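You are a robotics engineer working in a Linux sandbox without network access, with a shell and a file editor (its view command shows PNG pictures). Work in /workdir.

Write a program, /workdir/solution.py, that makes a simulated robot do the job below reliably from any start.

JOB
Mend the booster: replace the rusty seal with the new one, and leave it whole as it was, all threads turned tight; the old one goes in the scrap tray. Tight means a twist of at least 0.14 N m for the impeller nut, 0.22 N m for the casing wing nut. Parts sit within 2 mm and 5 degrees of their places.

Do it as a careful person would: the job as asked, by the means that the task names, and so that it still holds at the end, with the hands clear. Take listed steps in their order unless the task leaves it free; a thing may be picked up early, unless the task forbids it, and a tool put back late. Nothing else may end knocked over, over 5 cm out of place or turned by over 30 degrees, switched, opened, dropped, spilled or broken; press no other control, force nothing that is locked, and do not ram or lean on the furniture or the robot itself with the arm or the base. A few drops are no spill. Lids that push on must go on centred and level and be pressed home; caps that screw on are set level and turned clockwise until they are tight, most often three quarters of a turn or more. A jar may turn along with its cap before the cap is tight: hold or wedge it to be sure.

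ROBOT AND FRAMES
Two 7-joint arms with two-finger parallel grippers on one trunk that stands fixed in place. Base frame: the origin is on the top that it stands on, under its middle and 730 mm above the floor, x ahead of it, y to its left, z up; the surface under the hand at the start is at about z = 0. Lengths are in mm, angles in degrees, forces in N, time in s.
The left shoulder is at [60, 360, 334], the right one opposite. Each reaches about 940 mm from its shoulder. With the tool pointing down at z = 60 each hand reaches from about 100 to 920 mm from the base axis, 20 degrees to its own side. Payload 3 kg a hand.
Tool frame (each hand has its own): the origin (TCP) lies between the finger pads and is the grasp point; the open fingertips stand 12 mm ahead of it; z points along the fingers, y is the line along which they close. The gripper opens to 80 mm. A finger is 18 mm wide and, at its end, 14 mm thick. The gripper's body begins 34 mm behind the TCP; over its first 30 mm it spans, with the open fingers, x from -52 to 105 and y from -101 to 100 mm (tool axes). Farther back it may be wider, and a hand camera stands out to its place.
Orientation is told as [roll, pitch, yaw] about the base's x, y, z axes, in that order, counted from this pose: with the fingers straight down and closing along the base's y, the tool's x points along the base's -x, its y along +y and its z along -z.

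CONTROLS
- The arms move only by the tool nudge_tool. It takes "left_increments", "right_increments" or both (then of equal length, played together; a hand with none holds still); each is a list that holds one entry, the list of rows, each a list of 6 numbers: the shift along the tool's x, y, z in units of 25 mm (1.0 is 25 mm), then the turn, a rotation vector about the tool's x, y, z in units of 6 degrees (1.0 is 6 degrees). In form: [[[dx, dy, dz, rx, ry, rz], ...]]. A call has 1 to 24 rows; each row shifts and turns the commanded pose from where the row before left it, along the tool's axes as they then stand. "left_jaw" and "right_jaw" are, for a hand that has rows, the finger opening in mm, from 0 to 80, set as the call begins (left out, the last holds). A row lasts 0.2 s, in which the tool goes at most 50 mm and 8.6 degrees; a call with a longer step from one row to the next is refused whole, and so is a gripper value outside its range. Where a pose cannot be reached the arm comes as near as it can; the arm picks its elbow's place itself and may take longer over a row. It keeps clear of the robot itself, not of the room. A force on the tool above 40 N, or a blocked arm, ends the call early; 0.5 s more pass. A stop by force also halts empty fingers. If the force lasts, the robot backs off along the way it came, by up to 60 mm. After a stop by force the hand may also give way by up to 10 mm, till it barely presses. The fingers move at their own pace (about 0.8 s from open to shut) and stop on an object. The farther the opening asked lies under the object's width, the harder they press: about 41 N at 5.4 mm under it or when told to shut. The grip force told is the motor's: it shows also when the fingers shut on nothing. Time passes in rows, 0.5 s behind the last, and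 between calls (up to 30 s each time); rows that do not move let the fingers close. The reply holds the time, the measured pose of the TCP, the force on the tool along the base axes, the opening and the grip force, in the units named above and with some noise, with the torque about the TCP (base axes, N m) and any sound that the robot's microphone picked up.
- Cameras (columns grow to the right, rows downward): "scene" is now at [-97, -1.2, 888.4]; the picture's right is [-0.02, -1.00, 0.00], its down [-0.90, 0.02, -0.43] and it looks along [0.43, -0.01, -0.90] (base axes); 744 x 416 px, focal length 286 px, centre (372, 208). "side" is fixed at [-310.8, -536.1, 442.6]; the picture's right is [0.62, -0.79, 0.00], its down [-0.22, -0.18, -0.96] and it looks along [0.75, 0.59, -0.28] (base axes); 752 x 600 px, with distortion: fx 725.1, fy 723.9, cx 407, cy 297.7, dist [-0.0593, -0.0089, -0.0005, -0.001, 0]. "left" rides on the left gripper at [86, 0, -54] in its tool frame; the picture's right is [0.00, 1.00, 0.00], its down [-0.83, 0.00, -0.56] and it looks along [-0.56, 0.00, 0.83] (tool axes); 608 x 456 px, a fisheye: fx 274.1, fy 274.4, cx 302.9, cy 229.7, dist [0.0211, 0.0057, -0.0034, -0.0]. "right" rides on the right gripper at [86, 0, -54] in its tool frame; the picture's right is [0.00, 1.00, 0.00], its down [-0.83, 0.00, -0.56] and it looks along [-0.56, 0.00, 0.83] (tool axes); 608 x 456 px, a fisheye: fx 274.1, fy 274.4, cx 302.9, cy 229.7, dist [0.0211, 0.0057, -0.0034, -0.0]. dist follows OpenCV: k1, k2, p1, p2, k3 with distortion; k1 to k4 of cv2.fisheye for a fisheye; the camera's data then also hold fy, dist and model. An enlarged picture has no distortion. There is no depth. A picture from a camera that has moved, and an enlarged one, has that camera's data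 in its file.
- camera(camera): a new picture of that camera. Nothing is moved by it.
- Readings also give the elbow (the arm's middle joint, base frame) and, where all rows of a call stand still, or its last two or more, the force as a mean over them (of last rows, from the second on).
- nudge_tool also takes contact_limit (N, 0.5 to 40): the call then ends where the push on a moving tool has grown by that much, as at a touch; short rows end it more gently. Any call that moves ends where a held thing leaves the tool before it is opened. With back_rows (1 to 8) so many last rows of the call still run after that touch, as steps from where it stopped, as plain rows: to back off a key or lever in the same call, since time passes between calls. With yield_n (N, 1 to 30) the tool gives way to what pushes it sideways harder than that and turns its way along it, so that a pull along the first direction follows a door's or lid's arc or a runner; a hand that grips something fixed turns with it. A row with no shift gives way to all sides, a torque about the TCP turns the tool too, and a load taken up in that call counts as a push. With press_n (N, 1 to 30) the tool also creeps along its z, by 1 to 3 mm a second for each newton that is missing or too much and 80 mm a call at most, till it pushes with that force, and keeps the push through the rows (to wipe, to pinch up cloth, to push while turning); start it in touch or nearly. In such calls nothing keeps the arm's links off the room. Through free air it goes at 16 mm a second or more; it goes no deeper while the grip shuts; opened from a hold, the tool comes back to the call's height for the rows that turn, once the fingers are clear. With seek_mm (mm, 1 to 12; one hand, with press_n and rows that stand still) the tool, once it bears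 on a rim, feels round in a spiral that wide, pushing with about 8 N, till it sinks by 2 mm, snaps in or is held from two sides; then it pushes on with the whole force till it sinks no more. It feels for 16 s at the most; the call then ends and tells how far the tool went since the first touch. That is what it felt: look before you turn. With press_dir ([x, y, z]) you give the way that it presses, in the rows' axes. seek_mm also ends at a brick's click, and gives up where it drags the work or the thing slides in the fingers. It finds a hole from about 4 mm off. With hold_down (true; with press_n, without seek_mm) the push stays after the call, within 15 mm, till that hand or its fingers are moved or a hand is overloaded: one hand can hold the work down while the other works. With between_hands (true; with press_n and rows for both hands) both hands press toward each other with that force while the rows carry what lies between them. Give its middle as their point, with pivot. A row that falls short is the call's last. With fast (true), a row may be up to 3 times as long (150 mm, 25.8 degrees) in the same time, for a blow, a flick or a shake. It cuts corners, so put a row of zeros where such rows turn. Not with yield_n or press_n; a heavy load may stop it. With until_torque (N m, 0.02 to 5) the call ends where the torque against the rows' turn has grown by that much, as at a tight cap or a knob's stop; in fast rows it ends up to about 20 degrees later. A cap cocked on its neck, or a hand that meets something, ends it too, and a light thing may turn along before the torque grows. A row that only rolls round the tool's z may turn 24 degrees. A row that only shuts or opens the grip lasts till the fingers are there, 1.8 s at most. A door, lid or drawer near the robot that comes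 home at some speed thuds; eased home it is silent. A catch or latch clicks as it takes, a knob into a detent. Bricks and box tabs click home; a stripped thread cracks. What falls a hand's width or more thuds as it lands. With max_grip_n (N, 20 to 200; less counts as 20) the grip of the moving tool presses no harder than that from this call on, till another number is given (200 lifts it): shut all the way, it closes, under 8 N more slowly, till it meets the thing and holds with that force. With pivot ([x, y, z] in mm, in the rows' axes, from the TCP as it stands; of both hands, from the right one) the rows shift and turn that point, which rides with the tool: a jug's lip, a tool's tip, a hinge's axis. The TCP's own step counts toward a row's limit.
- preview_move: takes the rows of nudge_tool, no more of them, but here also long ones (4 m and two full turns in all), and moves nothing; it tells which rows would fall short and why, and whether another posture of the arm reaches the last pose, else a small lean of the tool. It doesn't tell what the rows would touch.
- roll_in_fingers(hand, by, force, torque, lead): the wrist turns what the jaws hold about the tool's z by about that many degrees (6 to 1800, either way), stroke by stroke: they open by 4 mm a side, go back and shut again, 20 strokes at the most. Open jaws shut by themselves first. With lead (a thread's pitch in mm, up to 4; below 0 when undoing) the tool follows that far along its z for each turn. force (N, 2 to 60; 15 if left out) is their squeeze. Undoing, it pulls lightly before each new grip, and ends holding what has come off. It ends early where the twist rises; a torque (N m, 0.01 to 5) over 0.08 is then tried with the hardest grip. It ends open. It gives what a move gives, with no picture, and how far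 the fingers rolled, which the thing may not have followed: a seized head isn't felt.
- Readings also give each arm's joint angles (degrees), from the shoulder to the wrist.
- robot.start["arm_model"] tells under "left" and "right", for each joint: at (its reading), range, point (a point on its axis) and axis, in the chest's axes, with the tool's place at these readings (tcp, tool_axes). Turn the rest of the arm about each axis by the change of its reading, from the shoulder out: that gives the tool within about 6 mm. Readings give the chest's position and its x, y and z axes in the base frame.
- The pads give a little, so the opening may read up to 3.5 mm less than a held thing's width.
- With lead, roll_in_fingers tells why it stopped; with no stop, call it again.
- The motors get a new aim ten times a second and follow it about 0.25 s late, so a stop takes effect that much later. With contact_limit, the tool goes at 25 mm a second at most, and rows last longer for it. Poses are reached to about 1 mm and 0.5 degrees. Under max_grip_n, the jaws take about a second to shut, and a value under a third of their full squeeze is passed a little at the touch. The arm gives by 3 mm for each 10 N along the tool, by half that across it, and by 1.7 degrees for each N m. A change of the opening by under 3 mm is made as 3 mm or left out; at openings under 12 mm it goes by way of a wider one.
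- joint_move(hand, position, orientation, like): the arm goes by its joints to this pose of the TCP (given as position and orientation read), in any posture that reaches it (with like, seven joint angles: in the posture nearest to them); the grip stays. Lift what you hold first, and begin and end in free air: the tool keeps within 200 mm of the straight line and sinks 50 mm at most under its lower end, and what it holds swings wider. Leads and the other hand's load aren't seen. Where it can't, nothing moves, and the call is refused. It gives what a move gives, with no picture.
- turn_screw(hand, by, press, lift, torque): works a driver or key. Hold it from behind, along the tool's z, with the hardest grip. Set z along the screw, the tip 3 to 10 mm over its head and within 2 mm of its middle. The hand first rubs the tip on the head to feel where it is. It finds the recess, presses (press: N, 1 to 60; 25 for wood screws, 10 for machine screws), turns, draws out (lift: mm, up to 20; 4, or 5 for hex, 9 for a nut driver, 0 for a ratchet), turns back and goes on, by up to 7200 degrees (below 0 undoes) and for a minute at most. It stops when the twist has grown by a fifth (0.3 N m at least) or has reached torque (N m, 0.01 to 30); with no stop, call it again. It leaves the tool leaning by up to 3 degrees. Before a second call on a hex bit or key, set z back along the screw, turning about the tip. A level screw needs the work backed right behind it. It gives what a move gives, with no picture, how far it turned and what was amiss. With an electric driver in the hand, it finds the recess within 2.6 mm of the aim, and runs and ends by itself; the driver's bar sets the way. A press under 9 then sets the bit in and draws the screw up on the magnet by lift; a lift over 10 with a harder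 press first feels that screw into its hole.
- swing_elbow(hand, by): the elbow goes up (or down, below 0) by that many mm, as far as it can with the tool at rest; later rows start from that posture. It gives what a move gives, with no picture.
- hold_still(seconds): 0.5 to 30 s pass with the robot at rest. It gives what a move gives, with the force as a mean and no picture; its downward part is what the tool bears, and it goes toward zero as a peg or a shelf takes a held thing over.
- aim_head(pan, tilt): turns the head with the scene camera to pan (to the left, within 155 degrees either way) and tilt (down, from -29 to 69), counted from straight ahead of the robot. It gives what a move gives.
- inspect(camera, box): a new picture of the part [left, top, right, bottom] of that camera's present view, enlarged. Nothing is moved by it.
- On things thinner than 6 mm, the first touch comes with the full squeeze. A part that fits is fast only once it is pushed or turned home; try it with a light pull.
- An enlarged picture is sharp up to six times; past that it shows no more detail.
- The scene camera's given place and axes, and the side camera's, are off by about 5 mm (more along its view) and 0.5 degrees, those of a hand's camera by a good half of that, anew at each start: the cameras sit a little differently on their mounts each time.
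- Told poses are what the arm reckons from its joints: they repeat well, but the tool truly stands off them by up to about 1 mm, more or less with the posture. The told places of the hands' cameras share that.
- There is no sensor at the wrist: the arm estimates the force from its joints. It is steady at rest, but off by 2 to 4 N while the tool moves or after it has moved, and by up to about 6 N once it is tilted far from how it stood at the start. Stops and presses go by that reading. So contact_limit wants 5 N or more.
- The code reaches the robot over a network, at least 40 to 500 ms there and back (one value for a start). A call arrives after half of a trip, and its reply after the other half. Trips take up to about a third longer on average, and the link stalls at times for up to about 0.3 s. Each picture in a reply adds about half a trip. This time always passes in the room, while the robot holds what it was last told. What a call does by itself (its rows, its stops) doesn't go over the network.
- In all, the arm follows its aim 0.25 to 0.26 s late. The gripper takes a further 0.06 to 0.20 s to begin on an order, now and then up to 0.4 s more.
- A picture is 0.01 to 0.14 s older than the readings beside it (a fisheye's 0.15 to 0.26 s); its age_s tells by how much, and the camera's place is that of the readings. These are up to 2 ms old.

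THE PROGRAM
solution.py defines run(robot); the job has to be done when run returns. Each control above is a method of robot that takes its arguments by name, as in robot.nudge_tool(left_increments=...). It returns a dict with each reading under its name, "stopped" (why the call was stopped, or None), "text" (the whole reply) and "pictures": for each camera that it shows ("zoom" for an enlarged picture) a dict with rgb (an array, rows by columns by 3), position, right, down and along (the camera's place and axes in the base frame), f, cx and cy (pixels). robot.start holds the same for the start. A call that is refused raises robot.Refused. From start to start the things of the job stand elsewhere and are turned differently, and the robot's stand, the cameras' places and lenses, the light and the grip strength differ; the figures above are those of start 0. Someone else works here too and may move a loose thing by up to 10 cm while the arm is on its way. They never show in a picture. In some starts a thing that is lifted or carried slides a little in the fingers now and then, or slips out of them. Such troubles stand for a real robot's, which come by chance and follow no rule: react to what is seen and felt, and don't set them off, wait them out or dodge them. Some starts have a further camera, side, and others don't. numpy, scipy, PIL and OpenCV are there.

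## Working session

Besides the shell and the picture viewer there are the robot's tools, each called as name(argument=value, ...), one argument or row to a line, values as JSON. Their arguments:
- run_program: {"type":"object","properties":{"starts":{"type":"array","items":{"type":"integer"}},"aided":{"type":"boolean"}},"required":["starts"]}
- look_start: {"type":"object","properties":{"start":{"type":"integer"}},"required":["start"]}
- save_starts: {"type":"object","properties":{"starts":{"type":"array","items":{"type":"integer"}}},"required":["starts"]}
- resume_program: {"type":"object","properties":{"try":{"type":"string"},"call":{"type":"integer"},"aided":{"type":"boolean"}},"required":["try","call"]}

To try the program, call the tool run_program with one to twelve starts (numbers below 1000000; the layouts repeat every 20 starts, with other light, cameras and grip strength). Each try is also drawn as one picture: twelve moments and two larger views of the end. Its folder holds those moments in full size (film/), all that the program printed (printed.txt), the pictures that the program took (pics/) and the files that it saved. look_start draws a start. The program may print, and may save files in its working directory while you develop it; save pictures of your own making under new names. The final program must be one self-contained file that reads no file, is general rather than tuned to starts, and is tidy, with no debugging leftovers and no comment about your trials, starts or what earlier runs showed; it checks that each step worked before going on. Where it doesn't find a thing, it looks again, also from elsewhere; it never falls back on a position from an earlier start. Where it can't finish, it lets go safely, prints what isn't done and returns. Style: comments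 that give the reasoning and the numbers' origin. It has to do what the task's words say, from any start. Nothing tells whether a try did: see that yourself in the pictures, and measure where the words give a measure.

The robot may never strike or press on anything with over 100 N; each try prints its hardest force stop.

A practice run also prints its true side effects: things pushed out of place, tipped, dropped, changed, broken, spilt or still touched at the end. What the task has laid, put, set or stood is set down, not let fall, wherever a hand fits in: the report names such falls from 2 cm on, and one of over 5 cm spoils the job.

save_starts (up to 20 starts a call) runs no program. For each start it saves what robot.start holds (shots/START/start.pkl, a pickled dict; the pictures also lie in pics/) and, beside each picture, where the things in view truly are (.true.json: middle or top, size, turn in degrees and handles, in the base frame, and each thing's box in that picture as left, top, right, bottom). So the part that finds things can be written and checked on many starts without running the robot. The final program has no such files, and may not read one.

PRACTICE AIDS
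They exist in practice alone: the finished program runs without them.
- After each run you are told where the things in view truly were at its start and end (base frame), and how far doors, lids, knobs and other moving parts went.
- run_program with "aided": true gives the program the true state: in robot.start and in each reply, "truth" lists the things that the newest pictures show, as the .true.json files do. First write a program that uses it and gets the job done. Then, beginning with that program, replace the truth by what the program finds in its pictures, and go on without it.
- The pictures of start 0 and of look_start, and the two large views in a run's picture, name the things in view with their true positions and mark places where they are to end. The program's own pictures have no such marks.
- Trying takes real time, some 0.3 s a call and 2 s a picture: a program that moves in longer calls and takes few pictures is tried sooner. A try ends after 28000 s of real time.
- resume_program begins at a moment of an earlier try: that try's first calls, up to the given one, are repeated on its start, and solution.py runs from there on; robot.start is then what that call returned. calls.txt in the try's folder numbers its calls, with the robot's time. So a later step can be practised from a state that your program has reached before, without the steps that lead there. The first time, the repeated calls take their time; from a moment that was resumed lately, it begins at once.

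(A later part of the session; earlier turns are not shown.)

```bash
cd /workdir && cat src/80_job.py
```

```text
# ------------------------------------------------------------------ the job

PUSH = 28.0  # a push fit takes up to 25 N; the robot stops at 40
GIVE = 0.3  # mm that the arm yields along the tool for each N
LOWEST = 102.0  # for the TCP over the shaft: below it the camera's bracket meets a stud
TRAY_FLOOR = 4.0
TURNS = 5.5  # that a nut runs freely; both threads have about six
DOUBT = 0.4  # N m: the twist's reading scatters by 0.1, and this is four times that
SHUT = (4, 0, 0)  # a twirl's wait for the fingers: 0.8 s


class Job(Hand):
    """The work on the pump."""

    # -- getting to know the bench

    def survey(self, pan):
        """The head camera shows roughly where everything is. False if the pump or the leaflet is in doubt."""
        bench = self.bench
        self.robot.aim_head(pan=pan, tilt=64)  # then the whole bench is in view
        head = View(self.robot.camera(camera='scene')['pictures']['scene'])
        head.learn_wood()
        scores, places = zip(spot_pump(head), spot_leaflet(head), spot_tray(head), spot_seal(head))
        bench.pump, bench.leaflet, bench.tray, NEW_SEAL.where = places
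        bench.walls = spot_walls(head)
        return min(scores[:2]) > SPOTTED

    def measure_pump(self):
        """Views all round the pump give its place and the hand camera's mounting error together."""
        bench, views = self.bench, []
        self.arm.go(pose(bench.pump, 400, 45), pose(bench.pump, 260, 90), rest=1)  # in over the leaflet
        self.camera.learn_wood()
        view = self.camera.look(bench.pump[:3] + [0, 0, STUD_TOP], 100)
        starts = [upright(bench.pump, 0, yaw) for yaw in range(-12, 13, 3)]
        rough = search(view, closed_pump(), starts, grid(35, 1), 1.0)[1]
        # Turning the hand shows the camera's error across its view, shifting it the error along it.
        for shift, z, yaw in (((0, 0), 178, 90), ((0, 0), 178, 0), ((0, 0), 178, 180),
                              ((0, 55), 190, 90), ((-45, -15), 215, 90), ((45, -15), 215, 90)):
            if not self.arm.go(pose(rough[:2] + shift, z, yaw), rest=1):
                raise Trouble(f'the arm was stopped over the pump ({self.arm.stop})')
            views.append(self.camera.look(rough[:3] + [0, 0, STUD_TOP], 85))
        error, pump, shares = calibrate(views, closed_pump(), rough)
        if np.median(shares) < SEEN:
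            return False
        for where in (bench.leaflet, bench.tray, NEW_SEAL.where):  # the head camera's error shifts all alike
            where[:2] += pump[:2] - bench.pump[:2]
        self.camera.error, bench.pump = error, pump
        for part in STACK + [OLD_SEAL]:
            part.where = bench.seat(part)
        return True

    def find_pump(self):
        """Both arms get out of the head camera's view; the left one stays there."""
        left = Arm(self.robot, 'left')
        left.go(pose(left.aim, max(left.aim[2], 400), 0), pose((430, 380), 650, 0))
        for pan in (0, 20, -20):
            self.arm.go(pose(self.arm.aim, max(self.arm.aim[2], 400), 0), pose((470, -400), 480, 0), jaw=80)
            if self.survey(pan) and self.measure_pump():
                return
        raise Trouble("the pump isn't to be seen")

    def share_bench(self, seal):
        """Plan where the parts will stand, so that the hand keeps its room at the new seal and the tray.

        The casing takes most room, so it gets the first place that leaves some for all the others.
        """
        self.find(seal)
        stripped = self.bench.cloud(*PARTS)
        seal.pickup = self.choose_grip(seal, stripped)
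        OLD_SEAL.home = self.choose_tray_pose(OLD_SEAL, stripped)
        leans = {part: 0.0 for part in STACK[::-1] if part is not CASING}
        if seal.pickup is not None and seal.pickup[4]:
            leans = {seal: seal.pickup[4], **leans}
        for self.bench.room in (ROOMY, MARGIN):
            for CASING.home in self.homes(CASING):
                if self.house(leans):
                    return
        raise Trouble('there is no room on the bench for the parts')

    def house(self, leans):
        """Give each of these parts a home that allows its lean, or else none of them."""
        for part, lean in leans.items():
            part.home = next(self.homes(part, lean), None)
            if part.home is None:
                for other in leans:
                    other.home = None
                return False
        return True

    def work_yaw(self, part):
        """The studs must pass beside the hand's body; with the casing, the camera must see both lugs."""
        return self.bench.pump[3] + (0 if part is CASING else 90)

    def on_pump(self, part):
        """Look whether a part is on its shaft or stud, and note its height and yaw there.

        One that has slipped may lie askew and stand in the hand's way, so the first look is from afar.
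        """
        seat, close = self.bench.seat(part), max(SHAFT_TOP, part.seat + part.height) + 32
        for z in [TRAVEL] * part.fallen + [close]:
            above = pose(seat, z, self.work_yaw(part))
            if gap(self.arm.aim, seat) < 3 and self.arm.aim[2] > z - 8:
                self.follow([[above]], step=20, jaw=part.jaw)
            else:
                self.travel(above, jaw=part.jaw)
            view = self.camera.look(seat[:3] + [0, 0, part.height], part.radius + 22)
            lifts = np.outer(np.arange(-2, STUD_TOP - part.seat, 0.5), [0, 0, 1])
            where, share = fit(view, part, seat, lifts, 0.5, 180 if part.pitch else 0)
            if share < 0.45:  # less than on the bench, as the shaft hides some of it
                return False
        # The picture tells heights to about a millimetre; the finer check is by touch.
        part.where = upright(seat, where[2] if where[2] > part.seat + 2.5 else part.seat, where[3])
        part.fallen = False
        return True

    def is_seated(self, part):
        return self.on_pump(part) and part.where[2] == part.seat

    # -- nuts

    def grip_nut(self, nut, offset):
        """Grip a nut on its thread, with the wrist about `offset` degrees from the middle of its range."""
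        yaw = self.arm.middle_yaw(nut.where) + offset
        target = pose(nut.where, nut.where[2] + nut.grip, yaw + wrap(nut.where[3] - yaw, nut.period))
        self.arm.go(backed(target, 30))
        if not self.grasp(nut, target):
            raise Mishap(f"the {nut.name} couldn't be gripped")

    def stroke(self, nut, turn, **options):
        """Shut the fingers and turn, following the thread."""
        wait = [SHUT] if self.arm.opening > nut.width + 4 else []
        return self.arm.twirl(*wait, (math.ceil(abs(turn) / ROLL), turn, nut.pitch * turn / 360), (1, 0, 0),
                              jaw=0, **options)

    def regrip(self, nut, foot, turn):
        """Open, and roll the hand back round a nut whose foot is at that height."""
        arm = self.arm
        target = pose(self.bench.seat(nut), max(foot, nut.seat) + nut.grip, arm.aim[3])
        lift = 5 if nut.side else 0  # for the fingers' shanks to pass over the casing's inlet
        shift = arm.rows([target + [0, 0, lift, 0, 0]])
        arm.aim, arm.aim_axes = target + [0, 0, lift, 0, 0], tool_axes(target[3])
        if not arm.twirl((3, 0, 0), (math.ceil(abs(turn) / ROLL), turn, 0), (2, 0, -lift),
                         jaw=nut.jaw, lead_in=shift):
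            self.release(upright(target, foot))
            raise Mishap(f'the fingers were stopped at the {nut.name}')
        arm.trim(0.6)

    def is_fast(self):
        """A light pull. The arm gives some 3 mm for 10 N, so on a threaded nut the hand stays behind."""
        before = self.arm.position[2]
        self.arm.twirl((2, 0, 3.5), (1, 0, 0))
        return self.arm.position[2] - before < 2.2

    def unscrew(self, nut):
        """Half a turn brings wings and flats back as they stood, so that is the length of a stroke."""
        foot, end = nut.where[2], self.arm.middle_yaw(nut.where) + 90
        loose = nut.seat + 3.8 * nut.pitch  # from here on it may be off its thread
        self.grip_nut(nut, -30)
        if foot > loose and not self.is_fast():
            return
        for _ in range(24):
            turn = end - self.arm.aim[3]
            self.stroke(nut, turn)
            foot += 0.85 * nut.pitch * turn / 360  # the nut lags in the fingers
            if foot > loose and not self.is_fast():
                return
            self.regrip(nut, foot, -180)
        self.release(self.bench.seat(nut))
        raise Trouble(f"the {nut.name} doesn't come off")

    def start_thread(self, nut):
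        """Set the held nut on its thread and turn it till it takes. Returns how far it has turned."""
        arm = self.arm
        turn = arm.middle_yaw(self.bench.seat(nut)) - 90 - arm.aim[3]
        for _ in range(3):
            self.lower(nut.seat + 3 * nut.pitch, 6)
            self.stroke(nut, turn)
            if self.is_fast():
                return -turn
            arm.twirl((math.ceil(-turn / ROLL), -turn, 0))
        raise Mishap(f"the {nut.name} doesn't take its thread")

    def drive(self, nut, free, twist):
        """Turn the held nut down, fast for the `free` degrees and then in steps, till that twist is felt.

        The robot's own torque stop is set off by a fast stroke's noise, so it serves only as a guard.
        """
        arm, foot = self.arm, self.carried()[2]
        end = arm.middle_yaw(self.bench.seat(nut)) - 90
        for _ in range(150):
            if arm.aim[3] < end + 2:
                self.regrip(nut, foot, 180)
            before = arm.aim[3]
            self.stroke(nut, -min(max(free, 8), before - end), until_torque=0.7)
            free -= before - arm.aim[3]
            foot -= nut.pitch * (before - arm.aim[3]) / 360
            # The impeller nut's flats force the fingers apart at about 0.45 N m, and then turn no more.
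            if arm.twist > twist or arm.opening > nut.width + 1.2:
                break
        else:
            self.release(self.bench.seat(nut))
            raise Trouble(f"the {nut.name} doesn't get tight")
        self.release(self.bench.seat(nut))
        if not self.is_seated(nut):
            raise Mishap(f'the {nut.name} binds before it is down')

    def tighten(self, nut):
        if not self.is_seated(nut):
            raise Trouble(f"the {nut.name} isn't on its seat")
        self.grip_nut(nut, 40)
        self.drive(nut, 0, nut.tight + DOUBT)

    # -- taking apart

    def take_off(self, part):
        """Take a part that `on_pump` has just seen off its shaft or stud."""
        if part.pitch:
            self.unscrew(part)
            return
        if not self.grasp(part, pose(part.where, part.where[2] + part.grip, self.arm.aim[3])):
            raise Mishap(f"the {part.name} couldn't be gripped")
        if not self.move(self.arm.raised(STUD_TOP + 3 - self.carried()[2]), step=4):
            self.release(self.carried())
            raise Mishap(f"the {part.name} doesn't come off")

    def remove(self, part):
        """Get a part off the pump and standing on the bench."""
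        self.reserve(part)
        if self.on_pump(part):
            self.take_off(part)
            self.park()
            return
        if not self.suits(part, self.stand(part), self.bench.cloud(part, homes=True)):
            self.reserve(part)
            self.take(part)
            self.park()

    def tray_poses(self, part):
        """Poses for setting a part on the tray's floor; close to the shoulder the hand has to lean."""
        tray = self.bench.tray
        for lean in (0, 12, 20, 28):
            dip = part.radius * math.sin(math.radians(lean))  # of its rim, from which it rocks upright
            for shift in sorted(grid(30, 10), key=np.linalg.norm):
                spot = tray[:3] + spin(tray[3]) @ shift + [0, 0, TRAY_FLOOR + dip]
                for yaw in self.yaws(spot, tray[3]):
                    yield backed(pose(spot, spot[2], yaw, lean), part.grip)

    def choose_tray_pose(self, part, cloud):
        target = self.choose(self.tray_poses(part), hand_boxes(part.jaw, part), cloud, 4)
        if target is None:
            raise Trouble('the hand has no room at the scrap tray')
        return target

    def is_in_tray(self, part):
        self.find_tray()
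        where = self.sight(part, upright(self.bench.tray, TRAY_FLOOR), 42, 0)
        part.fallen = where is None
        part.where = part.where if part.fallen else where
        return not part.fallen

    def put_in_tray(self, part):
        self.find_tray()
        self.set_down(self.choose_tray_pose(part, self.bench.cloud()))
        if not self.is_in_tray(part):
            raise Mishap(f"the {part.name} isn't to be seen in the tray")

    def scrap(self, part):
        """Get a part off the pump and standing in the tray."""
        if self.on_pump(part):
            self.take_off(part)
        else:
            self.take(part)
        self.put_in_tray(part)

    def check_scrap(self, part):
        """Someone may have moved the part since."""
        if not self.is_in_tray(part):
            self.take(part)
            self.put_in_tray(part)

    # -- putting together

    def present(self, part):
        """Fetch a part and hold it squarely, 3 over the studs' tips."""
        over = upright(self.bench.seat(part), STUD_TOP + 3, self.bench.pump[3])
        self.take(part)
        yaw = self.work_yaw(part)
        if part is CASING:  # it has to face as it did
            yaw = self.yaws(over, over[3] - self.hold[3], 360)[0]
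        elif part.pitch:  # for a long first stroke
            yaw = self.arm.middle_yaw(over) + 140
        elif part is IMPELLER:  # its nut drags it back that far as it gets tight
            yaw += 4
        self.travel(self.bring(over + [0, 0, 5, 0, 0, 0], yaw))
        if self.has_slid():
            raise Mishap(f'the {part.name} has slid in the fingers')
        self.arm.settle(self.bring(over, yaw))

    def lower(self, depth, force):
        """Slide the held part down to that height of its foot. Returns how far short it stops."""
        self.move(self.arm.raised(depth - self.carried()[2] - GIVE * force), step=1.5, contact_limit=force)
        return self.carried()[2] - depth

    def press_home(self, part, force):
        """Push on a part's top with the fingertips. Returns how far over its seat it then stands."""
        arm = self.arm
        above = pose(self.bench.seat(part), *arm.aim[2:4])
        arm.go(above, rest=2, jaw=16)  # the shaft is 12 thick
        touch = part.seat + part.height + FINGERTIP
        arm.go(pose(above, touch - GIVE * force, above[3]), step=0.8, rest=2, contact_limit=force + 2)
        short = arm.position[2] - touch
        arm.go(above, step=10)
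        arm.rebase()
        return short

    def push_on(self, part):
        """Slide the held part down its shaft or studs, and press it home if it is a tight fit."""
        depth = max(part.seat, LOWEST + GIVE * PUSH - part.grip)
        if self.lower(depth, 7) > 1 and self.carried()[2] < SHAFT_TOP - 3:  # else it stands on the tip
            self.lower(depth, PUSH)
        short = self.carried()[2] - part.seat
        if short > part.guided:
            raise Mishap(f"the {part.name} doesn't go on")
        self.release(self.carried())
        for force in (PUSH, PUSH + 4, PUSH + 8):
            if short > 0.9:
                short = self.press_home(part, force)
        if short > 1.5 or not self.is_seated(part):  # of the 2 mm allowed, 0.5 is left to the measurement
            raise Mishap(f"the {part.name} doesn't go home")

    def install(self, part):
        if (part.fallen or not on_bench(part.where)) and self.on_pump(part):  # left there by a mishap
            self.remove(part)
        self.present(part)
        if part.pitch:
            free = 360 * TURNS - self.start_thread(part)
            # One wing nut alone would tilt the casing, so the first is only run up snug for now.
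            self.drive(part, free, DOUBT if part is RIGHT_NUT else part.tight + DOUBT)
        else:
            self.push_on(part)
        part.home = part.pickup = None

    # -- the whole

    def empty_hand(self):
        if self.held:
            self.move(self.arm.raised(max(STUD_TOP + 3 - self.carried()[2], 0)), step=4)
            self.park()

    def persist(self, step, *parts):
        """Do a step; after a mishap set down what is in the hand and begin it again."""
        for _ in range(5):
            try:
                self.empty_hand()
                step(*parts)
                return
            except Mishap as mishap:
                print(f'Trying again: {mishap}.')
        raise Trouble('the same step went wrong five times')

    def plan(self):
        """The steps, as (words, method, its part if it has one)."""
        return [('find the pump', self.find_pump), ('find the scrap tray', self.find_tray),
                ('find the new seal', self.share_bench, NEW_SEAL),
                *((f'take off the {part.name}', self.remove, part) for part in STACK),
                ('scrap the rusty seal', self.scrap, OLD_SEAL),
                *((f'put on the {part.name}', self.install, part) for part in [NEW_SEAL] + STACK[::-1]),
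                *((f'tighten the {nut.name}', self.tighten, nut) for nut in (RIGHT_NUT, LEFT_NUT)),
                ('check the scrap tray', self.check_scrap, OLD_SEAL)]

    def withdraw(self):
        """Set down whatever is still held, and lift the hand clear."""
        arm = self.arm
        try:
            self.empty_hand()
        except (Trouble, self.robot.Refused) as trouble:
            print(f'Not set aside: {trouble}.')
        if self.held:  # then on whatever lies under it
            arm.go(arm.raised(-self.carried()[2] - 3), step=3, contact_limit=8)
            self.release(self.carried())
        arm.go(aloft(arm.aim), pose(aloft(arm.aim), max(arm.aim[2], 330), arm.aim[3]))

    def mend(self):
        steps = self.plan()
        try:
            while steps:
                self.persist(*steps[0][1:])
                steps.pop(0)
        except (Trouble, self.robot.Refused) as trouble:
            print(f'Stopped: {trouble}.')
        finally:
            self.withdraw()
            undone = ', '.join(step[0] for step in steps)
            print(f'Not done: {undone}.' if steps else 'The booster is mended.')


def run(robot):
    Job(robot).mend()
```

```bash
cd /workdir && cat src/60_bench.py src/50_coarse.py
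```

```text
# ------------------------------------------------------------------ keeping clear

MARGIN = 6.0  # between the hand and anything that it isn't meant to touch
ROOMY = 12.0  # the same where there is a choice of place
WORKPLACE = 575.0  # of the bench to each side of the pump


def hand_boxes(opening, load=None):
    """The hand as boxes [middle, half size] in tool axes, as measured in pictures and by touch."""
    half = opening / 2
    boxes = [[(0, 0, 2), (9.5, half + 14.5, 10.4)],  # fingers
             [(0, 0, -21), (11, half + 27, 13)],  # their shanks
             [(0, 0, -95), (27, 103, 61)],  # body
             [(27, 0, -67), (81, 17, 26)],  # camera and its bracket
             [(0, 0, -175), (46, 46, 90)]]  # flange and last joint
    if load:
        boxes.append([(0, 0, load.grip - load.height / 2), (load.radius, load.radius, load.height / 2)])
    return np.array(boxes)


def balls(strokes, radius):
    points = strokes.mean(1)
    return np.column_stack([points, np.full(len(points), radius)])


def moved(cloud, where):
    return np.column_stack([placed(cloud[:, :3], where), cloud[:, 3]])


def motor_cloud():
    """Base plate, shaft, motor, terminal box, feet, lugs and studs, as balls [x, y, z, radius]."""
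    cloud = [balls(rectangle(58, 66, 4, 16), 6), balls(line((0, 0, 82), (0, 0, SHAFT_TOP - 6), 6), 6)]
    cloud += [balls(circle(37, z, count=24), 10) for z in (15, 30, 45, 60, 75)]
    cloud += [balls(rectangle(9, 20, z, 5) + [54, 0, 0], 5) for z in (30, 45, 60)]
    for side in (-STUD, STUD):
        cloud += [balls(rectangle(11, 5, 10, 3) + [0, 0.97 * side, 0], 8),
                  balls(line((0, 0.7 * side, 72), (0, 1.1 * side, 72), 3), 11),
                  balls(line((0, side, 80), (0, side, STUD_TOP), 10), 4)]
    return np.concatenate(cloud)


def part_cloud(part):
    if part is CASING:
        return np.concatenate([balls(circle(31, z, count=20), 10) for z in (10, 35)] + [
            balls(circle(11, 60, count=8), 9), balls(line((0, -65, 37), (0, 65, 37), 10), 11),
            balls(line((-30, 0, 29), (-55, 0, 29), 3), 17)])
    return np.concatenate([balls(circle(part.radius - 4, z, count=12), 4) for z in (4, part.height - 4)])


def leaflet_cloud(slim=False):
    """Its face and the prop behind, oversize for the head camera's error; `slim` is true size low down."""
    sizes = {z: np.interp(z, (100, 200), (0 if slim else 14, 14)) for z in range(0, 266, 15)}
    return np.concatenate([balls(line((x, -207 - size, z), (x, 207 + size, z), 30), size)
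                           for z, size in sizes.items() for x in (0.577 * z, 193 - 0.15 * z)])


def wall_cloud(ahead, left):
    """Balls so large that they are flat, set 25 nearer for the head camera's error."""
    return np.array([[ahead + 1e5, 0, 0, 1e5 + 25], [0, left + 1e5, 0, 1e5 + 25]])


def neighbour_cloud():
    """The next workplace, on the right: low parts at its border, and its own leaflet farther in."""
    return np.concatenate([balls(line((-150, -WORKPLACE - y, z), (400, -WORKPLACE - y, z), 22), 25)
                           for y, z in [(25, 20), (65, 20), *((160, z) for z in range(20, 280, 35))]])


def robot_cloud(shoulder):
    """The left arm's base and the head's post, on the slim side: the robot has the last word on them."""
    x, y = shoulder * [1, -1]
    return np.concatenate([balls(line((x, y, 0), (x, y, 420), 14), 95),
                           balls(line((0, 0, 0), (0, 0, 120), 10), 16)])


class Bench:
    """What stands where, and how near the hand would come to it."""

    def __init__(self, shoulder):
        self.shoulder = shoulder
        self.pump = self.tray = self.leaflet = self.walls = None
        self.room = ROOMY  # kept for the hand where parts are set aside
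        self.barred = []  # poses that the arm failed to get to
        for part in PARTS:
            part.where = part.home = part.pickup = None
            part.fallen = False

    def cloud(self, *ignored, homes=False, slim=False):
        """Everything but these parts; with `homes`, also the others as they will stand when set aside."""
        clouds = [robot_cloud(self.shoulder), wall_cloud(*self.walls), moved(motor_cloud(), self.pump),
                  moved(leaflet_cloud(slim), self.leaflet), moved(neighbour_cloud(), self.pump)]
        clouds += [moved(balls(rectangle(52.5, 42.5, z, 18), 3.5), self.tray) for z in (10, 22.5)]
        for part in PARTS:
            if part not in ignored and part.where is not None:
                clouds.append(moved(part_cloud(part), part.where))
            if part not in ignored and homes and part.home is not None:
                clouds.append(moved(part_cloud(part), upright(part.home, 0, part.home[3])))
        return np.concatenate(clouds)

    def seat(self, part):
        return upright(self.pump[:3] + spin(self.pump[3]) @ [0, part.side, 0], part.seat, self.pump[3])

    def vacant(self, places, part):
        """Those of the places at which nothing else is known to be."""
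        others = [[*other.where[:2], other.where[2] + other.height / 2, min(other.radius, 30)]
                  for other in PARTS if other is not part and other.where is not None]
        for *middle, radius in [*self.cloud(part), *others, [*self.pump[:3], 52]]:
            places = places[np.linalg.norm(places - middle, axis=1) > radius + 1]
        return places

    def explains(self, part, where):
        """True if what looks like the part there is its twin, or something known that lies on the bench."""
        if on_bench(where):
            return not len(self.vacant(placed([[0, 0, part.height / 2]], where), part))
        return any(np.linalg.norm(other.where[:3] - where[:3]) < 10 for other in PARTS
                   if other.body is part.body and other is not part and other.where is not None)

    def holds(self, point):
        """True for the part of the bench that belongs to this job, less a hand's breadth at its sides."""
        return (point[0] > 40 and (point[:2] < self.walls).all()
                and abs(point[1] - self.pump[1]) < WORKPLACE - 90)

    def stations(self, start, step):
        """Points, `step` apart, that cover the bench as far as the hand's camera gets."""
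        return [spot for spot in start + grid(690, step)
                if self.holds(spot) and gap(spot, self.shoulder) < STRETCHED + 55]

    def bars(self, there):
        return any(gap(aloft(there), aloft(failed)) < 20 and np.abs(there[3:] - failed[3:]).max() < 20
                   for failed in self.barred)

    def clearance(self, poses, boxes, cloud):
        """The least distance between the hand and anything else over these poses, up to 30."""
        least = 30.0
        for there in poses:
            axes = tool_axes(*there[3:])
            near = cloud[np.linalg.norm(cloud[:, :3] - backed(there, 110)[:3], axis=1) - cloud[:, 3] < 260]
            outside = np.abs(((near[:, :3] - there[:3]) @ axes)[:, None] - boxes[:, 0]) - boxes[:, 1]
            inside = np.minimum(outside.max(2), 0)
            distances = (np.linalg.norm(np.maximum(outside, 0), axis=2) + inside).min(1)
            # The wrist's bend lies 88 toward the shoulder and reaches 135 to each side.
            for side in (-65, 0, 65):
                bend = there[:3] - WRIST * axes[:, 2] + spin(bearing(there, self.shoulder)) @ [88, side, 0]
                distances = np.minimum(distances, np.linalg.norm(near[:, :3] - bend, axis=1) - 78)
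            least = (distances - near[:, 3]).min(initial=least)
        return least

    def free_spots(self, part):
        """Places in reach with room for a part, the handiest first; none beside the head's post."""
        cloud = self.cloud(part, homes=True)
        spots = [spot for spot in BENCH + grid(600, 15) if self.holds(spot) and spot[0] > 120
                 and FOLDED + 15 < gap(spot, self.shoulder) < STRETCHED - 25
                 and (np.linalg.norm(cloud[:, :2] - spot[:2], axis=1) - cloud[:, 3]).min() > part.radius + 20]
        handy = self.shoulder + [360, 100]  # where the wrist is free to turn and lean
        return sorted(spots, key=lambda spot: gap(spot, self.pump) + 1.5 * gap(spot, handy))

    def hinders(self, part, home):
        """True if the part, set aside like that, would be in the hand's way to another."""
        body = moved(part_cloud(part), upright(home, 0, home[3]))
        return any(self.clearance([there], hand_boxes(other.jaw, other), body) < self.room
                   for other in PARTS if other is not part
                   for there in (other.home, other.pickup) if there is not None and gap(there, home) < 220)

# ------------------------------------------------------------------ the big things

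SPOTTED = 0.5  # a thing in plain view scores 0.7 or more


def leaflet_rim(margin):
    """The leaflet's face, 420 x 306 mm, leaning back 30 degrees; its origin is the middle of its foot."""
    slope = np.array([0.5, 0.0, 0.866])
    low, high, side = -margin * slope, (306 + margin) * slope, np.array([0, 210.0 + margin, 0])
    return polygon([low - side, low + side, high + side, high - side], 9)


def spot_pump(view):
    blue = view.paint('blue')
    patches = [(circle(32, 114), blue), (circle(18, 124), blue), (circle(52, 114), 1 - 0.7 * blue)]
    return probe(view, patches, [0], BENCH + grid(380, 5))


def spot_leaflet(view):
    white = view.paint('white')
    patches = [(leaflet_rim(-12), white), (leaflet_rim(-70), white), (leaflet_rim(20), 1 - white)]
    where = probe(view, patches, range(-60, 61, 6), BENCH + grid(380, 15))[1]
    patches = [(leaflet_rim(-4), white), (leaflet_rim(6), 1 - white)]
    return probe(view, patches, where[3] + np.arange(-6, 7), where[:3] + grid(30, 2))


def spot_tray(view, around=BENCH, reach=380):
    """A red patch of about its size first, then its rim, which is 4.5 wide round a floor of 100 x 80."""
    red = view.paint('red')
    patches = [(rectangle(50, 40, 15, 6), red), (rectangle(25, 20, 4, 2), red),
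               (rectangle(64, 54, 15, 6), 1 - 0.8 * red)]
    where = probe(view, patches, range(0, 180, 15), around + grid(reach, 8))[1]
    patches = [(rectangle(52.5, 42.5, 25, 12), red), (rectangle(58, 48, 25, 12), 1 - 0.8 * red)]
    return probe(view, patches, where[3] + np.arange(-30, 31, 2), where[:3] + grid(14, 1))


def spot_seal(view):
    """Only a first guess: a grey dot of its size with wood all round."""
    return probe(view, [(circle(9, 12), view.paint('grey')), (circle(23, 8), view.paint('wood'))],
                 [0], BENCH + grid(380, 3))


def spot_walls(view):
    """The x and y at which the bench ends, ahead and on the left: where no 50 mm of wood are seen."""
    x, y = np.meshgrid(np.arange(100, 1000, 5.0), np.arange(-500, 1000, 5.0))
    wood = sample(view.paint('wood'), view.project(np.dstack([x, y, 0 * x]))) > 0.5
    wood = cv2.morphologyEx(wood.astype(np.uint8), cv2.MORPH_OPEN, np.ones((10, 10), np.uint8)) > 0
    return np.array([x[wood].max(), y[wood].max()])
```

```bash
cd /workdir && cat src/40_parts.py
```

```text
# ------------------------------------------------------------------ the parts
# An outline is given the camera's bearing, because only the near half of a foot shows.

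STUD = 58.0  # from the shaft to each stud, along the pump's y
STUD_TOP, SHAFT_TOP = 135.0, 128.7
OVER = np.array([1, -1, -1])  # turns a part's axes upside down


def near_arc(radius, z, facing):
    return circle(radius, z, arc=(facing - 60, facing + 60))


def seal_outline(facing):
    return np.concatenate([circle(13.8, 16), circle(6.4, 15.7), near_arc(14, 0.6, facing)])


def spacer_outline(facing):
    return np.concatenate([circle(10.8, 9), circle(7, 9), circle(6.2, 8.4), near_arc(11, 0.6, facing)])


def impeller_outline(facing):
    return np.concatenate([circle(28.9, 9.6), circle(17.05, 9.6), circle(10, 11.7), circle(5.35, 11.6),
                           near_arc(29, 0.5, facing)])


def hex_outline(facing):
    corners = np.array([spin(angle) @ [10.97, 0, 0] for angle in range(0, 360, 60)])  # 19 across flats
    strokes = [polygon(corners + [0, 0, 13], 6), circle(4.2, 13)]
    for i, corner in enumerate(corners):
        if abs(wrap(60 * i - 30 - facing)) < 61:
            strokes.append(line(corners[i - 1], corner, 5))
    return np.concatenate(strokes)


def wing_outline(facing):
    strokes = [circle(3.4, 8.5), near_arc(8, 0, facing)]
    for turn in (0, 180):
        half = [circle(8, 7.7, arc=(25, 155)), circle(6.8, 9, arc=(25, 155))]
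        for side in (-2, 2):
            half += [line((8, side, 14), (13, side, 19), 4), line((13, side, 19), (17, side, 19), 4)]
        strokes.append(np.concatenate(half) @ spin(turn).T)
    return np.concatenate(strokes)


def casing_top():
    """The inlet pipe's rim and the shoulder of the body."""
    return np.concatenate([circle(14.25, 68.3), circle(18, 68), circle(36.9, 45.15), circle(39.9, 41.75)])


def casing_outline(_):
    strokes = [casing_top()]
    for side in (-1, 1):
        lug, outward = (0, side * STUD), 90 * side
        strokes += [circle(3.5, 45, lug), circle(9.5, 45, lug, arc=(outward - 110, outward + 110))]
    return np.concatenate(strokes)


def closed_pump():
    """The casing and the hubs of both wing nuts, whichever way their wings stand."""
    hubs = [circle(radius, z, (0, side)) for side in (-STUD, STUD)
            for radius, z in ((3.4, 135.5), (6.8, 136), (8, 134.7))]
    return np.concatenate([casing_top() + [0, 0, 82]] + hubs)


# A part that has fallen may lie anyhow, so it also has a body: strokes along its edges, each followed
# by the normals of the two faces that meet there.

def prism(corners, rise):
    corners, rise = np.array(corners, float), np.array(rise, float)
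    lasts, up = np.roll(corners, 1, 0), rise / np.linalg.norm(rise)
    sides = np.cross(corners - lasts, up)
    sides *= np.sign(sides[0] @ (corners[0] - corners.mean(0))) / np.linalg.norm(sides, axis=1)[:, None]
    edges = []
    for last, corner, side, beyond in zip(lasts, corners, sides, np.roll(sides, -1, 0)):
        for start, end, face in ((last, corner, -up), (last + rise, corner + rise, up),
                                 (corner, corner + rise, beyond)):
            strokes = line(start, end, math.ceil(np.linalg.norm(end - start) / 3))
            edges += [(*stroke, side, face) for stroke in strokes]
    return np.array(edges)


def drum(radius, low, high, count=None):
    count = count or int(2.2 * radius + 4)
    return prism([spin(360 * i / count) @ [radius, 0, low] for i in range(count)], (0, 0, high - low))


def ring(radius, z, facing):
    """A circle drawn on a body: on its top (facing 1), under its foot (-1) or round its side (0)."""
    return np.array([(*stroke, (0, 0, facing) if facing else stroke.mean(0) * [1, 1, 0] / radius, (0, 0, 0))
                     for stroke in circle(radius, z, count=int(2 * radius + 4))])


def visible(body, toward):
    """The strokes of a body that show from that side: sharp edges, and the flanks of what is round."""
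    facing = body[:, 2:] @ toward > 0
    sharp = (body[:, 2] * body[:, 3]).sum(1) < 0.8
    return body[np.where(sharp, facing.any(1), facing[:, 0] != facing[:, 1]), :2]


WING = [(8, 3.1), (11, 4.3), (17.8, 11.3), (18.4, 16.2), (15.6, 19.3), (11.9, 17.8), (6.4, 9.5)]
WING_BODY = [drum(8, 0.2, 7.9), ring(3.4, 8.5, 1), ring(6.8, 9, 1), ring(4.2, 0, -1),
             *(prism([(side * x, -2, z) for x, z in WING], (0, 4, 0)) for side in (-1, 1))]
CASING_BODY = [drum(18.7, 45.2, 68), ring(14.25, 68.3, 1), ring(36.9, 45.15, 1), ring(39.9, 41.75, 1)]
HEX_BODY = [drum(10.97, 0, 13, 6), ring(4.2, 13, 1), ring(4.2, 0, -1)]
RIMS = np.array([edge for edge in drum(29, 0.2, 9.6) if edge[3, 2]])  # between them the impeller is open
IMPELLER_BODY = [RIMS, ring(29, 1.7, 0), ring(29, 8.1, 0), ring(17.05, 9.6, 1), ring(10, 11.7, 1),
                 ring(5.35, 11.6, 1), ring(5.35, 0.2, -1)]
SPACER_BODY = [drum(10.9, 0.2, 8.8), ring(6.3, 8.6, 1), ring(6.3, 0.4, -1)]
SEAL_BODY = [drum(13.9, 0.2, 15.8), ring(14, 3.5, 0), ring(14, 12.7, 0), ring(6.4, 15.7, 1),
             ring(6.4, 0.3, -1)]


@dataclass(eq=False)
class Part:
    name: str
    outline: Callable
    body: list
    radius: float  # of its footprint
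    height: float
    seat: float  # height of its foot on the pump
    grip: float  # of the TCP over its foot; on the bench the fingertips need 12.4 of that
    width: float  # what the opening reads with it in the fingers
    jaw: float  # the opening with which the fingers pass it
    proof: float  # share of its body's edges that shows it lying somewhere; lookalikes stay under that
    colours: tuple = ('grey', 'steel')  # the second one shows on the pump's black plate
    reversible: bool = False  # either end may be up
    steepest: float = 180.0  # tilt from which it can still be picked up
    period: float = 0.0  # the hand's yaw for a grip recurs at this angle; 0 if it is round
    side: float = 0.0  # of its seat, along the pump's y
    pitch: float = 0.0
    tight: float = 0.0  # the twist asked for
    guided: float = 2.0  # from this far over its seat, it can be let go and pushed home
    where: np.ndarray = None  # None while it is in the hand or not yet found
    fallen: bool = False  # it has slipped and hasn't been seen standing since
    home: np.ndarray = None  # the hand's pose for setting it aside
    pickup: np.ndarray = None  # and the one for taking it from where it lay at first


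def wing_nut(name, side):
    """It is held by the hub, with its wings between the fingers; open, they pass round the wings."""
    return Part(name, wing_outline, WING_BODY, radius=19, height=19.5, seat=127, grip=14.5, width=14.7,
                jaw=39, proof=0.45, period=180, side=side, pitch=1.0, tight=0.22)


LEFT_NUT, RIGHT_NUT = wing_nut('left wing nut', STUD), wing_nut('right wing nut', -STUD)
CASING = Part('casing', casing_outline, CASING_BODY, radius=69, height=68, seat=82, grip=62, width=37.6,
              jaw=54, proof=0.4, colours=('blue',), steepest=50, period=180)
HEX_NUT = Part('impeller nut', hex_outline, HEX_BODY, radius=11, height=13, seat=119, grip=14.5, width=18.3,
               jaw=30, proof=0.6, reversible=True, period=60, pitch=1.25, tight=0.14)
IMPELLER = Part('impeller', impeller_outline, IMPELLER_BODY, radius=29, height=12, seat=107, grip=14.5,
                width=57.4, jaw=74, proof=0.45, colours=('brass',))
SPACER = Part('spacer', spacer_outline, SPACER_BODY, radius=11, height=9, seat=98, grip=14, width=21, jaw=34,
              proof=0.65, reversible=True)
# On the shaft a seal can't be gripped lower than 20: the camera's bracket would meet a stud.
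OLD_SEAL = Part('rusty seal', seal_outline, SEAL_BODY, radius=14, height=16, seat=82, grip=20, width=26.8,
                jaw=35, proof=0.45, colours=('rust',), reversible=True)
NEW_SEAL = Part('new seal', seal_outline, SEAL_BODY, radius=14, height=16, seat=82, grip=15, width=26.8,
                jaw=42, proof=0.45, guided=28)

STACK = [LEFT_NUT, RIGHT_NUT, CASING, HEX_NUT, IMPELLER, SPACER]  # in the order in which they come off
PARTS = STACK + [OLD_SEAL, NEW_SEAL]


def on_bench(where):
    """As against on the pump, whose top is 82 up."""
    return where[2] < 50


def outline_at(view, part, where):
    return part.outline(bearing(where, view.place) - where[3])


def hull(part):
    """Points of a part as it lies. Of the casing, only the inlet pipe fits between the fingers."""
    points = placed(np.concatenate(part.body[:1] if part is CASING else part.body)[:, 0], part.where)
    floor = points[:, 2].min()
    return points - [0, 0, floor if floor < 5.5 else 0]  # on the bench, heights are seen up to 3 too high


def tint(view, colour, strokes, where):
    return float(sample(view.paint(colour), view.project(placed(strokes, where))).mean())


def fit(view, part, guess, shifts, step, turn):
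    """Find an upright part at one of the shifts, `step` apart, and within `turn` degrees of a guess.

    Returns its pose and the share of its outline that lies on edges.
    """
    yaw_step = math.degrees(max(1.5 * step, 1.5) / part.radius)  # the rim moves by 1.5 steps
    turns = math.ceil(min(turn, part.period / 2) / yaw_step)
    ranked = []
    for yaw in guess[3] + yaw_step * np.arange(-turns, turns + 1):
        start = upright(guess, guess[2], yaw)
        ranked.append(search(view, outline_at(view, part, start), [start], shifts, 0.8 * step))
    best = max(ranked, key=FIRST)[1]
    # From one view, height and distance can't be told apart, so only one of them is left free.
    leeway = [0.15, 0.15, 2] if shifts[:, 2].any() else [2, 2, 0]
    where, share = refine(view, outline_at(view, part, best), best,
                          np.diag([*leeway, 5 if part.period else 0, 0, 0])[:4])
    if part is CASING:  # only the outlet's brass ring tells its front from its back
        front, back = (tint(view, 'brass', line((x, -10, 44), (x, 10, 44), 6), where) for x in (-58, 58))
        where[3] += 180 if back > front + 0.2 else 0
    if part is NEW_SEAL and tint(view, 'rust', circle(11, 16), where) > 0.4:  # that is the old one
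        share = 0.0
    return where, share


def blobs(views, part, places):
    """The places, as (score, place), at which all views show a patch of the part's colour and size."""
    size, scores = min(part.radius, 12 if part.radius < 20 else 35), np.ones(len(places))
    for view in views:
        span, patches = size * view.scale(places.mean(0)), 0
        disc = cv2.getStructuringElement(cv2.MORPH_ELLIPSE, (round(3.4 * span),) * 2)  # too big for the part
        for colour in part.colours:
            small = cv2.morphologyEx(view.paint(colour), cv2.MORPH_TOPHAT, disc)
            inner, outer = (cv2.GaussianBlur(small, (0, 0), share * span) for share in (0.5, 1.5))
            patches = np.maximum(patches, inner - outer)
        scores = np.minimum(scores, sample(patches, view.project(places)[None])[0])
    while scores.max() > 0.12:  # a part in plain view scores 0.3 to 0.6
        best = scores.argmax()
        yield scores[best], places[best]
        scores[np.linalg.norm(places[:, :2] - places[best, :2], axis=1) < size + 4] = 0


def attitudes(part, step):
    """The ways in which a part can lie, `step` degrees apart."""
    yaws = np.arange(0, part.period, step) if part.pitch else [0]  # of the casing, only the round top counts
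    for tilt in np.linspace(0, part.steepest, math.ceil(part.steepest / step) + 1):
        count = math.ceil(360 * math.sin(math.radians(tilt)) / step) or 1
        for heading, yaw in itertools.product(np.arange(count) * 360 / count, yaws):
            yield attitude([0, 0, 0, yaw, *spin(heading)[:2, 0] * tilt])


def is_reversed(views, part, middle, axes):
    """An outline fits a round part either way up. True if these axes have it the wrong way."""
    if part.reversible:
        return axes[2, 2] < 0
    votes = 0.0
    for view in views:
        toward = (view.place - middle) @ axes
        if part is NEW_SEAL:  # its foot is the black end
            for z in (6.5, -6.5):
                pixels = view.project(middle + visible(ring(13.9, z, 0), toward) @ axes.T)
                votes += z * sample(view.tints()[..., 2], pixels).mean()
        elif part is IMPELLER:  # only its top has the wide eye
            eye = circle(17.05, 3.6 if toward[2] > 0 else -5.8) @ axes.T + middle
            votes += toward[2] * (evidence(view, eye) - 0.45)
    return votes < 0


def fit_fallen(views, part, guess, reach):
    """Find a part in any attitude, with its middle within `reach` of a guess.

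    Returns its pose and, for the worse view, the share of its outline that lies on edges.
    """
    body = np.concatenate(part.body) - np.outer([1, 1, 0, 0], [0, 0, part.height / 2])
    turn = math.degrees(4.5 / min(part.radius, 40))  # moves its rim by 4.5
    shifts = np.concatenate([grid(reach, reach / 6) + [0, 0, reach * i / 3] for i in range(-3, 4)])

    def outline(view, axes):
        return visible(body, (view.place - guess) @ axes) @ axes.T

    def locate(axes):
        scores = sum(agreement(view, outline(view, axes)[::2] + guess, shifts, reach / 10) for view in views)
        return scores.max(), axes, [guess + shifts[scores.argmax()]] * len(views)

    def slide(axes, middles, step):
        """The views disagree by up to a millimetre, so from here on each has its own middle."""
        near = grid(7 * step, step)
        found = [search(view, outline(view, axes), [upright(spot, spot[2])], near @ view.axes.T, 0.8 * step)
                 for view, spot in zip(views, middles)]
        return sum(score for score, _ in found), axes, [where[:3] for _, where in found]

    def polish(axes, middles):
        nudges = np.array(list(itertools.product((-1, 0, 1), (-1, 0, 1), (-1, 0, 1) if part.pitch else [0])))
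        for fraction, step in ((0.4, 0.7), (0.2, 0.4), (0.08, 0.25)):
            turns = Rotation.from_rotvec(nudges * fraction * turn, degrees=True).as_matrix()
            _, axes, middles = max((slide(axes @ each, middles, step) for each in turns), key=FIRST)
        share = min(evidence(view, outline(view, axes) + middle) for view, middle in zip(views, middles))
        # Any outline finds edges for some 0.3 of it by chance; a long one does better by chance less often.
        return (share - 0.3) * len(outline(views[0], axes)) ** 0.5, share, axes, middles

    ranked = sorted(map(locate, attitudes(part, turn)), key=FIRST, reverse=True)
    flipped = [locate(axes * OVER) for _, axes, _ in ranked[:8]]  # at a glance both ends look alike
    _, share, axes, middles = max((polish(*entry[1:]) for entry in ranked[:24] + flipped), key=FIRST)
    middle = meeting_point(views, middles)
    axes = axes * OVER if is_reversed(views, part, middle, axes) else axes
    return lying(middle - axes[:, 2] * part.height / 2, axes), share
```

```bash
cd /workdir && cat dev/spyjob.py dev/devtools.py dev/sl.sh dev/rescuesim.py; ls runs/052_start431 | head -40
```

```text
# dev: log every fit against the truth, and fall back on the truth
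TN = {'left wing nut': 'casing wing nut', 'right wing nut': 'casing wing nut', 'casing': 'blue booster casing', 'impeller nut': 'impeller nut',
      'impeller': 'closed pump impeller', 'spacer': 'white seal spacer', 'rusty seal': 'rusty seal', 'new seal': 'new seal'}
SPY = None; CAP = 1e9
def true_where(part, near, seen=True):
    ts = (SPY.seen if seen else SPY.truth).get(TN[part.name], [])
    if not ts: return None
    t = min(ts, key=lambda t: gap(t['centre'], near))
    yaw = t["yaw"] + (0 if "wing" in part.name else 90)
    c = np.array(t['centre'], float)
    if part.name == 'casing': c += spin(yaw) @ [11.3, 0, 0]
    return np.array([c[0], c[1], t['foot_top_z'][0], yaw, t.get('tilt', 0), 0])
def note_fit(kind, part, where, share, guess):
    t = true_where(part, guess)
    SPY.pics[-1].update(kind=kind, part=part.name, where=list(map(float, where)), guess=list(map(float, guess)), share=share, true=None if t is None else t.tolist(), error=list(map(float, JOB.camera.error)), wood=None if JOB.camera.wood is None else list(map(float, JOB.camera.wood)))
    json.dump(SPY.pics, open('pics.json', 'w'))
    log('FIT', kind, part.name, where, 'share %.2f' % share, 'guess', np.round(where - guess, 1), 'true', t)
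    return t
_fit = fit
def fit(view, part, guess, shifts, step, turn):
    where, share = _fit(view, part, guess, shifts, step, turn)
    note_fit('pump' if shifts[:, 2].any() else 'fit%d' % round(np.abs(shifts).max()), part, where, share, guess)
    return where, share
_persist = Job.persist
def persist(self, step, *parts):
    for part in parts: log('STEP', step.__name__, part.name, SPY.n); save_state(self, 'state_%s_%s.pkl' % (step.__name__, part.name.replace(' ', '_')))
    self.step_n = SPY.n
    return _persist(self, step, *parts)
Job.persist = persist
def print(*a):
    builtins.print(*a); log('PRINT', *a)
_slide = Hand.has_slid
def has_slid(self):
    r = _slide(self)
    note_fit('held', self.held, self.carried(), float(r), self.carried()); log('SLIDE', r)
    return r
Hand.has_slid = has_slid
_is_bare = Hand.is_bare
def is_bare(self, spot, radius):
    r = _is_bare(self, spot, radius); SPY.pics[-1].update(kind='bare', where=list(map(float, spot)), radius=radius); json.dump(SPY.pics, open('pics.json', 'w')); log('BARE', spot, r); return r
Hand.is_bare = is_bare
_share = Job.share_bench
def share_bench(self, seal):
    _share(self, seal); log('HOMES', *[(p.name, p.home) for p in PARTS], seal.pickup)
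Job.share_bench = share_bench
_ff = fit_fallen
def fit_fallen(views, part, guess, reach):
    if SPY.n > getattr(JOB, 'step_n', 0) + CAP: raise Trouble('DEV CAP')
    where, share = _ff(views, part, guess, reach)
    note_fit('fallen', part, where, share, upright(guess, guess[2]))
    log('FALLEN middle', where[:3] + attitude(where)[:, 2] * part.height / 2, 'tilt', float(np.hypot(*where[4:])))
    return where, share
_ch = Hand.choose_rescue
def choose_rescue(self, part):
    save_state(self, 'state_hold_%d.pkl' % SPY.n)
    r = _ch(self, part); log('HOLD', part.name, *r); builtins.print('salvage', part.name, 'tilt %.0f lean %.0f' % (np.hypot(*part.where[4:]), r[0][4]), r[3], SPY.n); return r
Hand.choose_rescue = choose_rescue
def dev_job(robot):
    global SPY, JOB
    SPY = Spy(robot); JOB = Job(SPY); return JOB
def save_state(job, name='state.pkl'):
    pickle.dump(dict(error=job.camera.error, wood=job.camera.wood, lens=dict(job.camera.lens, rgb=np.zeros(np.shape(job.camera.lens['rgb'])[:2] + (0,), np.uint8)), mount=job.camera.mount, offset=job.camera.offset, pump=job.bench.pump, tray=job.bench.tray, leaflet=job.bench.leaflet, walls=job.bench.walls,
                     parts=[(p.where, p.home) for p in PARTS], lost=[p.fallen for p in PARTS], pickup=NEW_SEAL.pickup, aim=job.arm.aim, n=SPY.n, held=PARTS.index(job.held) if job.held else None, hold=job.hold), open(name, 'wb'))
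def load_job(robot):
    global SPY, JOB
    import base64, zlib
    s = min(pickle.loads(zlib.decompress(base64.b64decode(STATE))), key=lambda s: np.linalg.norm(s['aim'][:3] - robot.start['right_position']))
    SPY = Spy(robot)
    SPY.start = dict(robot.start, arm_model={'right': {'point': [[60, -360, 0]]}, 'left': {'point': [[60, 360, 0]]}}, pictures={'right': s['lens']})
    JOB = job = Job(SPY)
    c = job.camera; c.error, c.wood, c.mount, c.offset = s['error'], s['wood'], s['mount'], s['offset']
    b = job.bench; b.pump, b.tray, b.leaflet = s['pump'], s['tray'], s['leaflet']; b.walls = s.get('walls', s['pump'][:2] + [438, 600])
    for p, (w, h) in zip(PARTS, s['parts']): p.where, p.home = w, h
    NEW_SEAL.pickup = s.get('pickup')
    for p, l in zip(PARTS, s.get('lost', [])): p.fallen = l
    if s.get('held') is not None: job.held, job.hold = PARTS[s['held']], s['hold']
    for k, v in s.get('more', {}).items(): setattr(job, k, v)
    job.arm.aim = s['aim'].copy(); job.arm.rebase()
    return job


# ---- development only
import builtins, json, pickle
_log = open('log.txt', 'w')
def log(*a):
    builtins.print(*[np.round(x, 2) if isinstance(x, (np.ndarray, float)) else x for x in a], file=_log, flush=True)
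np.set_printoptions(suppress=True, linewidth=200)
def extra(rep):
    return ' | '.join(l for l in rep['text'].split('\n') if not l.startswith(('time_s','left_','right_','chest ','head pan','left joints','right joints','stops so far','stopped in','hardest press')))
class Spy:
    def __init__(s, robot):
        s.r = robot; s.start = robot.start; s.Refused = robot.Refused; s.n = 0; s.truth = {}; s.note(robot.start); s.pics = []
    def note(s, rep):
        seen = {}
        for t in rep.get('truth', []) or []: seen.setdefault(t['name'], []).append(t)
        s.truth.update(seen); s.seen = seen
    def __getattr__(s, name):
        def call(**kw):
            s.n += 1
            rep = getattr(s.r, name)(**kw)
            if rep.get('pictures'):
                s.note(rep)
                log('  #%d %s %s' % (s.n, name, kw.get('camera')))
                s.pics.append({'n': s.n, 'tag': getattr(Spy, 'tag', ''), 'truth': rep.get('truth'), 'cam': kw.get('camera'), 'box': kw.get('box'),
                               'read': {k: v for k, v in rep.items() if k.startswith(('left_', 'right_'))},
                               'pic': [{k: (np.asarray(v).tolist() if k != 'model' else v) for k, v in p.items() if k != 'rgb'} for p in rep['pictures'].values()][0]})
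                json.dump(s.pics, open('pics.json', 'w'))
            elif name == 'preview_move':
                log('  #%d preview' % s.n, rep['text'][:300].replace('\n', ' | '))
            else:
                h = 'left' if 'left_increments' in kw or kw.get('hand') == 'left' else 'right'
                o = {k: v for k, v in kw.items() if 'incr' not in k}
                log('  #%d t%.0f' % (s.n, rep['time_s']), name[:5], h[0], len(kw.get(h + '_increments', [[]])[0]), ' '.join('%s=%s' % (k.replace(h + '_', ''), v) for k, v in o.items()), rep[h + '_position'], rep[h + '_orientation'], 'F', rep[h + '_ft_force'], 'Mz', rep[h + '_moment'][2], 'op', rep[h + '_opening'], 'g', rep[h + '_gripper_force'], 'q', [round(q) for q in rep[h + '_joint angles']], 'el', [round(q) for q in rep[h + '_elbow']], (rep["stopped"] or "")[14:].replace("the force on the tool changed by as much as was asked","TOUCH").replace("the commanded pose","cmd").replace(" (right hand)","")[:150], extra(rep)[:250])
            return rep
        return call
#!/bin/bash
# short log: drop joints, orientation, previews
sed -E 's/ q \[[^]]*\] el \[[^]]*\]//; s/nudge r //; s/contact_limit/cl/; s/; cmd now lies on the row.s line, as far along as the tool got//' "$1" | grep -v -e 'inspect' -e 'every row is in reach' | cut -c1-${2:-170}
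import sys,pickle; sys.path.insert(0,'/workdir/dev')
import plansim
from plansim import *
def load(f):
    s=pickle.load(open(f,'rb'));b=Bench(np.array([60,-360.]))
    b.pump,b.tray,b.leaflet,b.walls=s['pump'],s['tray'],s['leaflet'],s['walls']
    for p,(w,h),l in zip(PARTS,s['parts'],s['lost']): p.where,p.home,p.fallen=w,h,l
    NEW_SEAL.pickup=s['pickup'];plansim.JOB=job=FJob(b);job.arm.aim=s['aim'].copy();return job
if __name__=='__main__':
    for f in sys.argv[1:]:
        job=load(f);part=[p for p in PARTS if p.fallen and (p.home is None)][0];t=time.time()
        try: r=job.choose_rescue(part); r=(r[0],round(r[1]),round(r[2]),r[3],'flaw %.0f'%job.pinch(part,*r[0][3:])[2])
        except Trouble as e: r=[e]
        print(f[14:17],f[-8:-4],part.name[:10],'tilt %.0f'%np.hypot(*part.where[4:]),*r,'%.0fs'%(time.time()-t))
calls.txt
film
film.png
log.txt
pics
pics.json
printed.txt
solution.py
state_hold_568.pkl
state_hold_618.pkl
state_hold_660.pkl
state_hold_704.pkl
state_hold_748.pkl
state_hold_793.pkl
state_hold_837.pkl
state_install_casing.pkl
state_install_impeller.pkl
state_install_impeller_nut.pkl
state_install_new_seal.pkl
state_install_right_wing_nut.pkl
state_install_spacer.pkl
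state_remove_casing.pkl
state_remove_impeller.pkl
state_remove_impeller_nut.pkl
state_remove_left_wing_nut.pkl
state_remove_right_wing_nut.pkl
state_remove_spacer.pkl
state_scrap_rusty_seal.pkl
state_share_bench_new_seal.pkl
```

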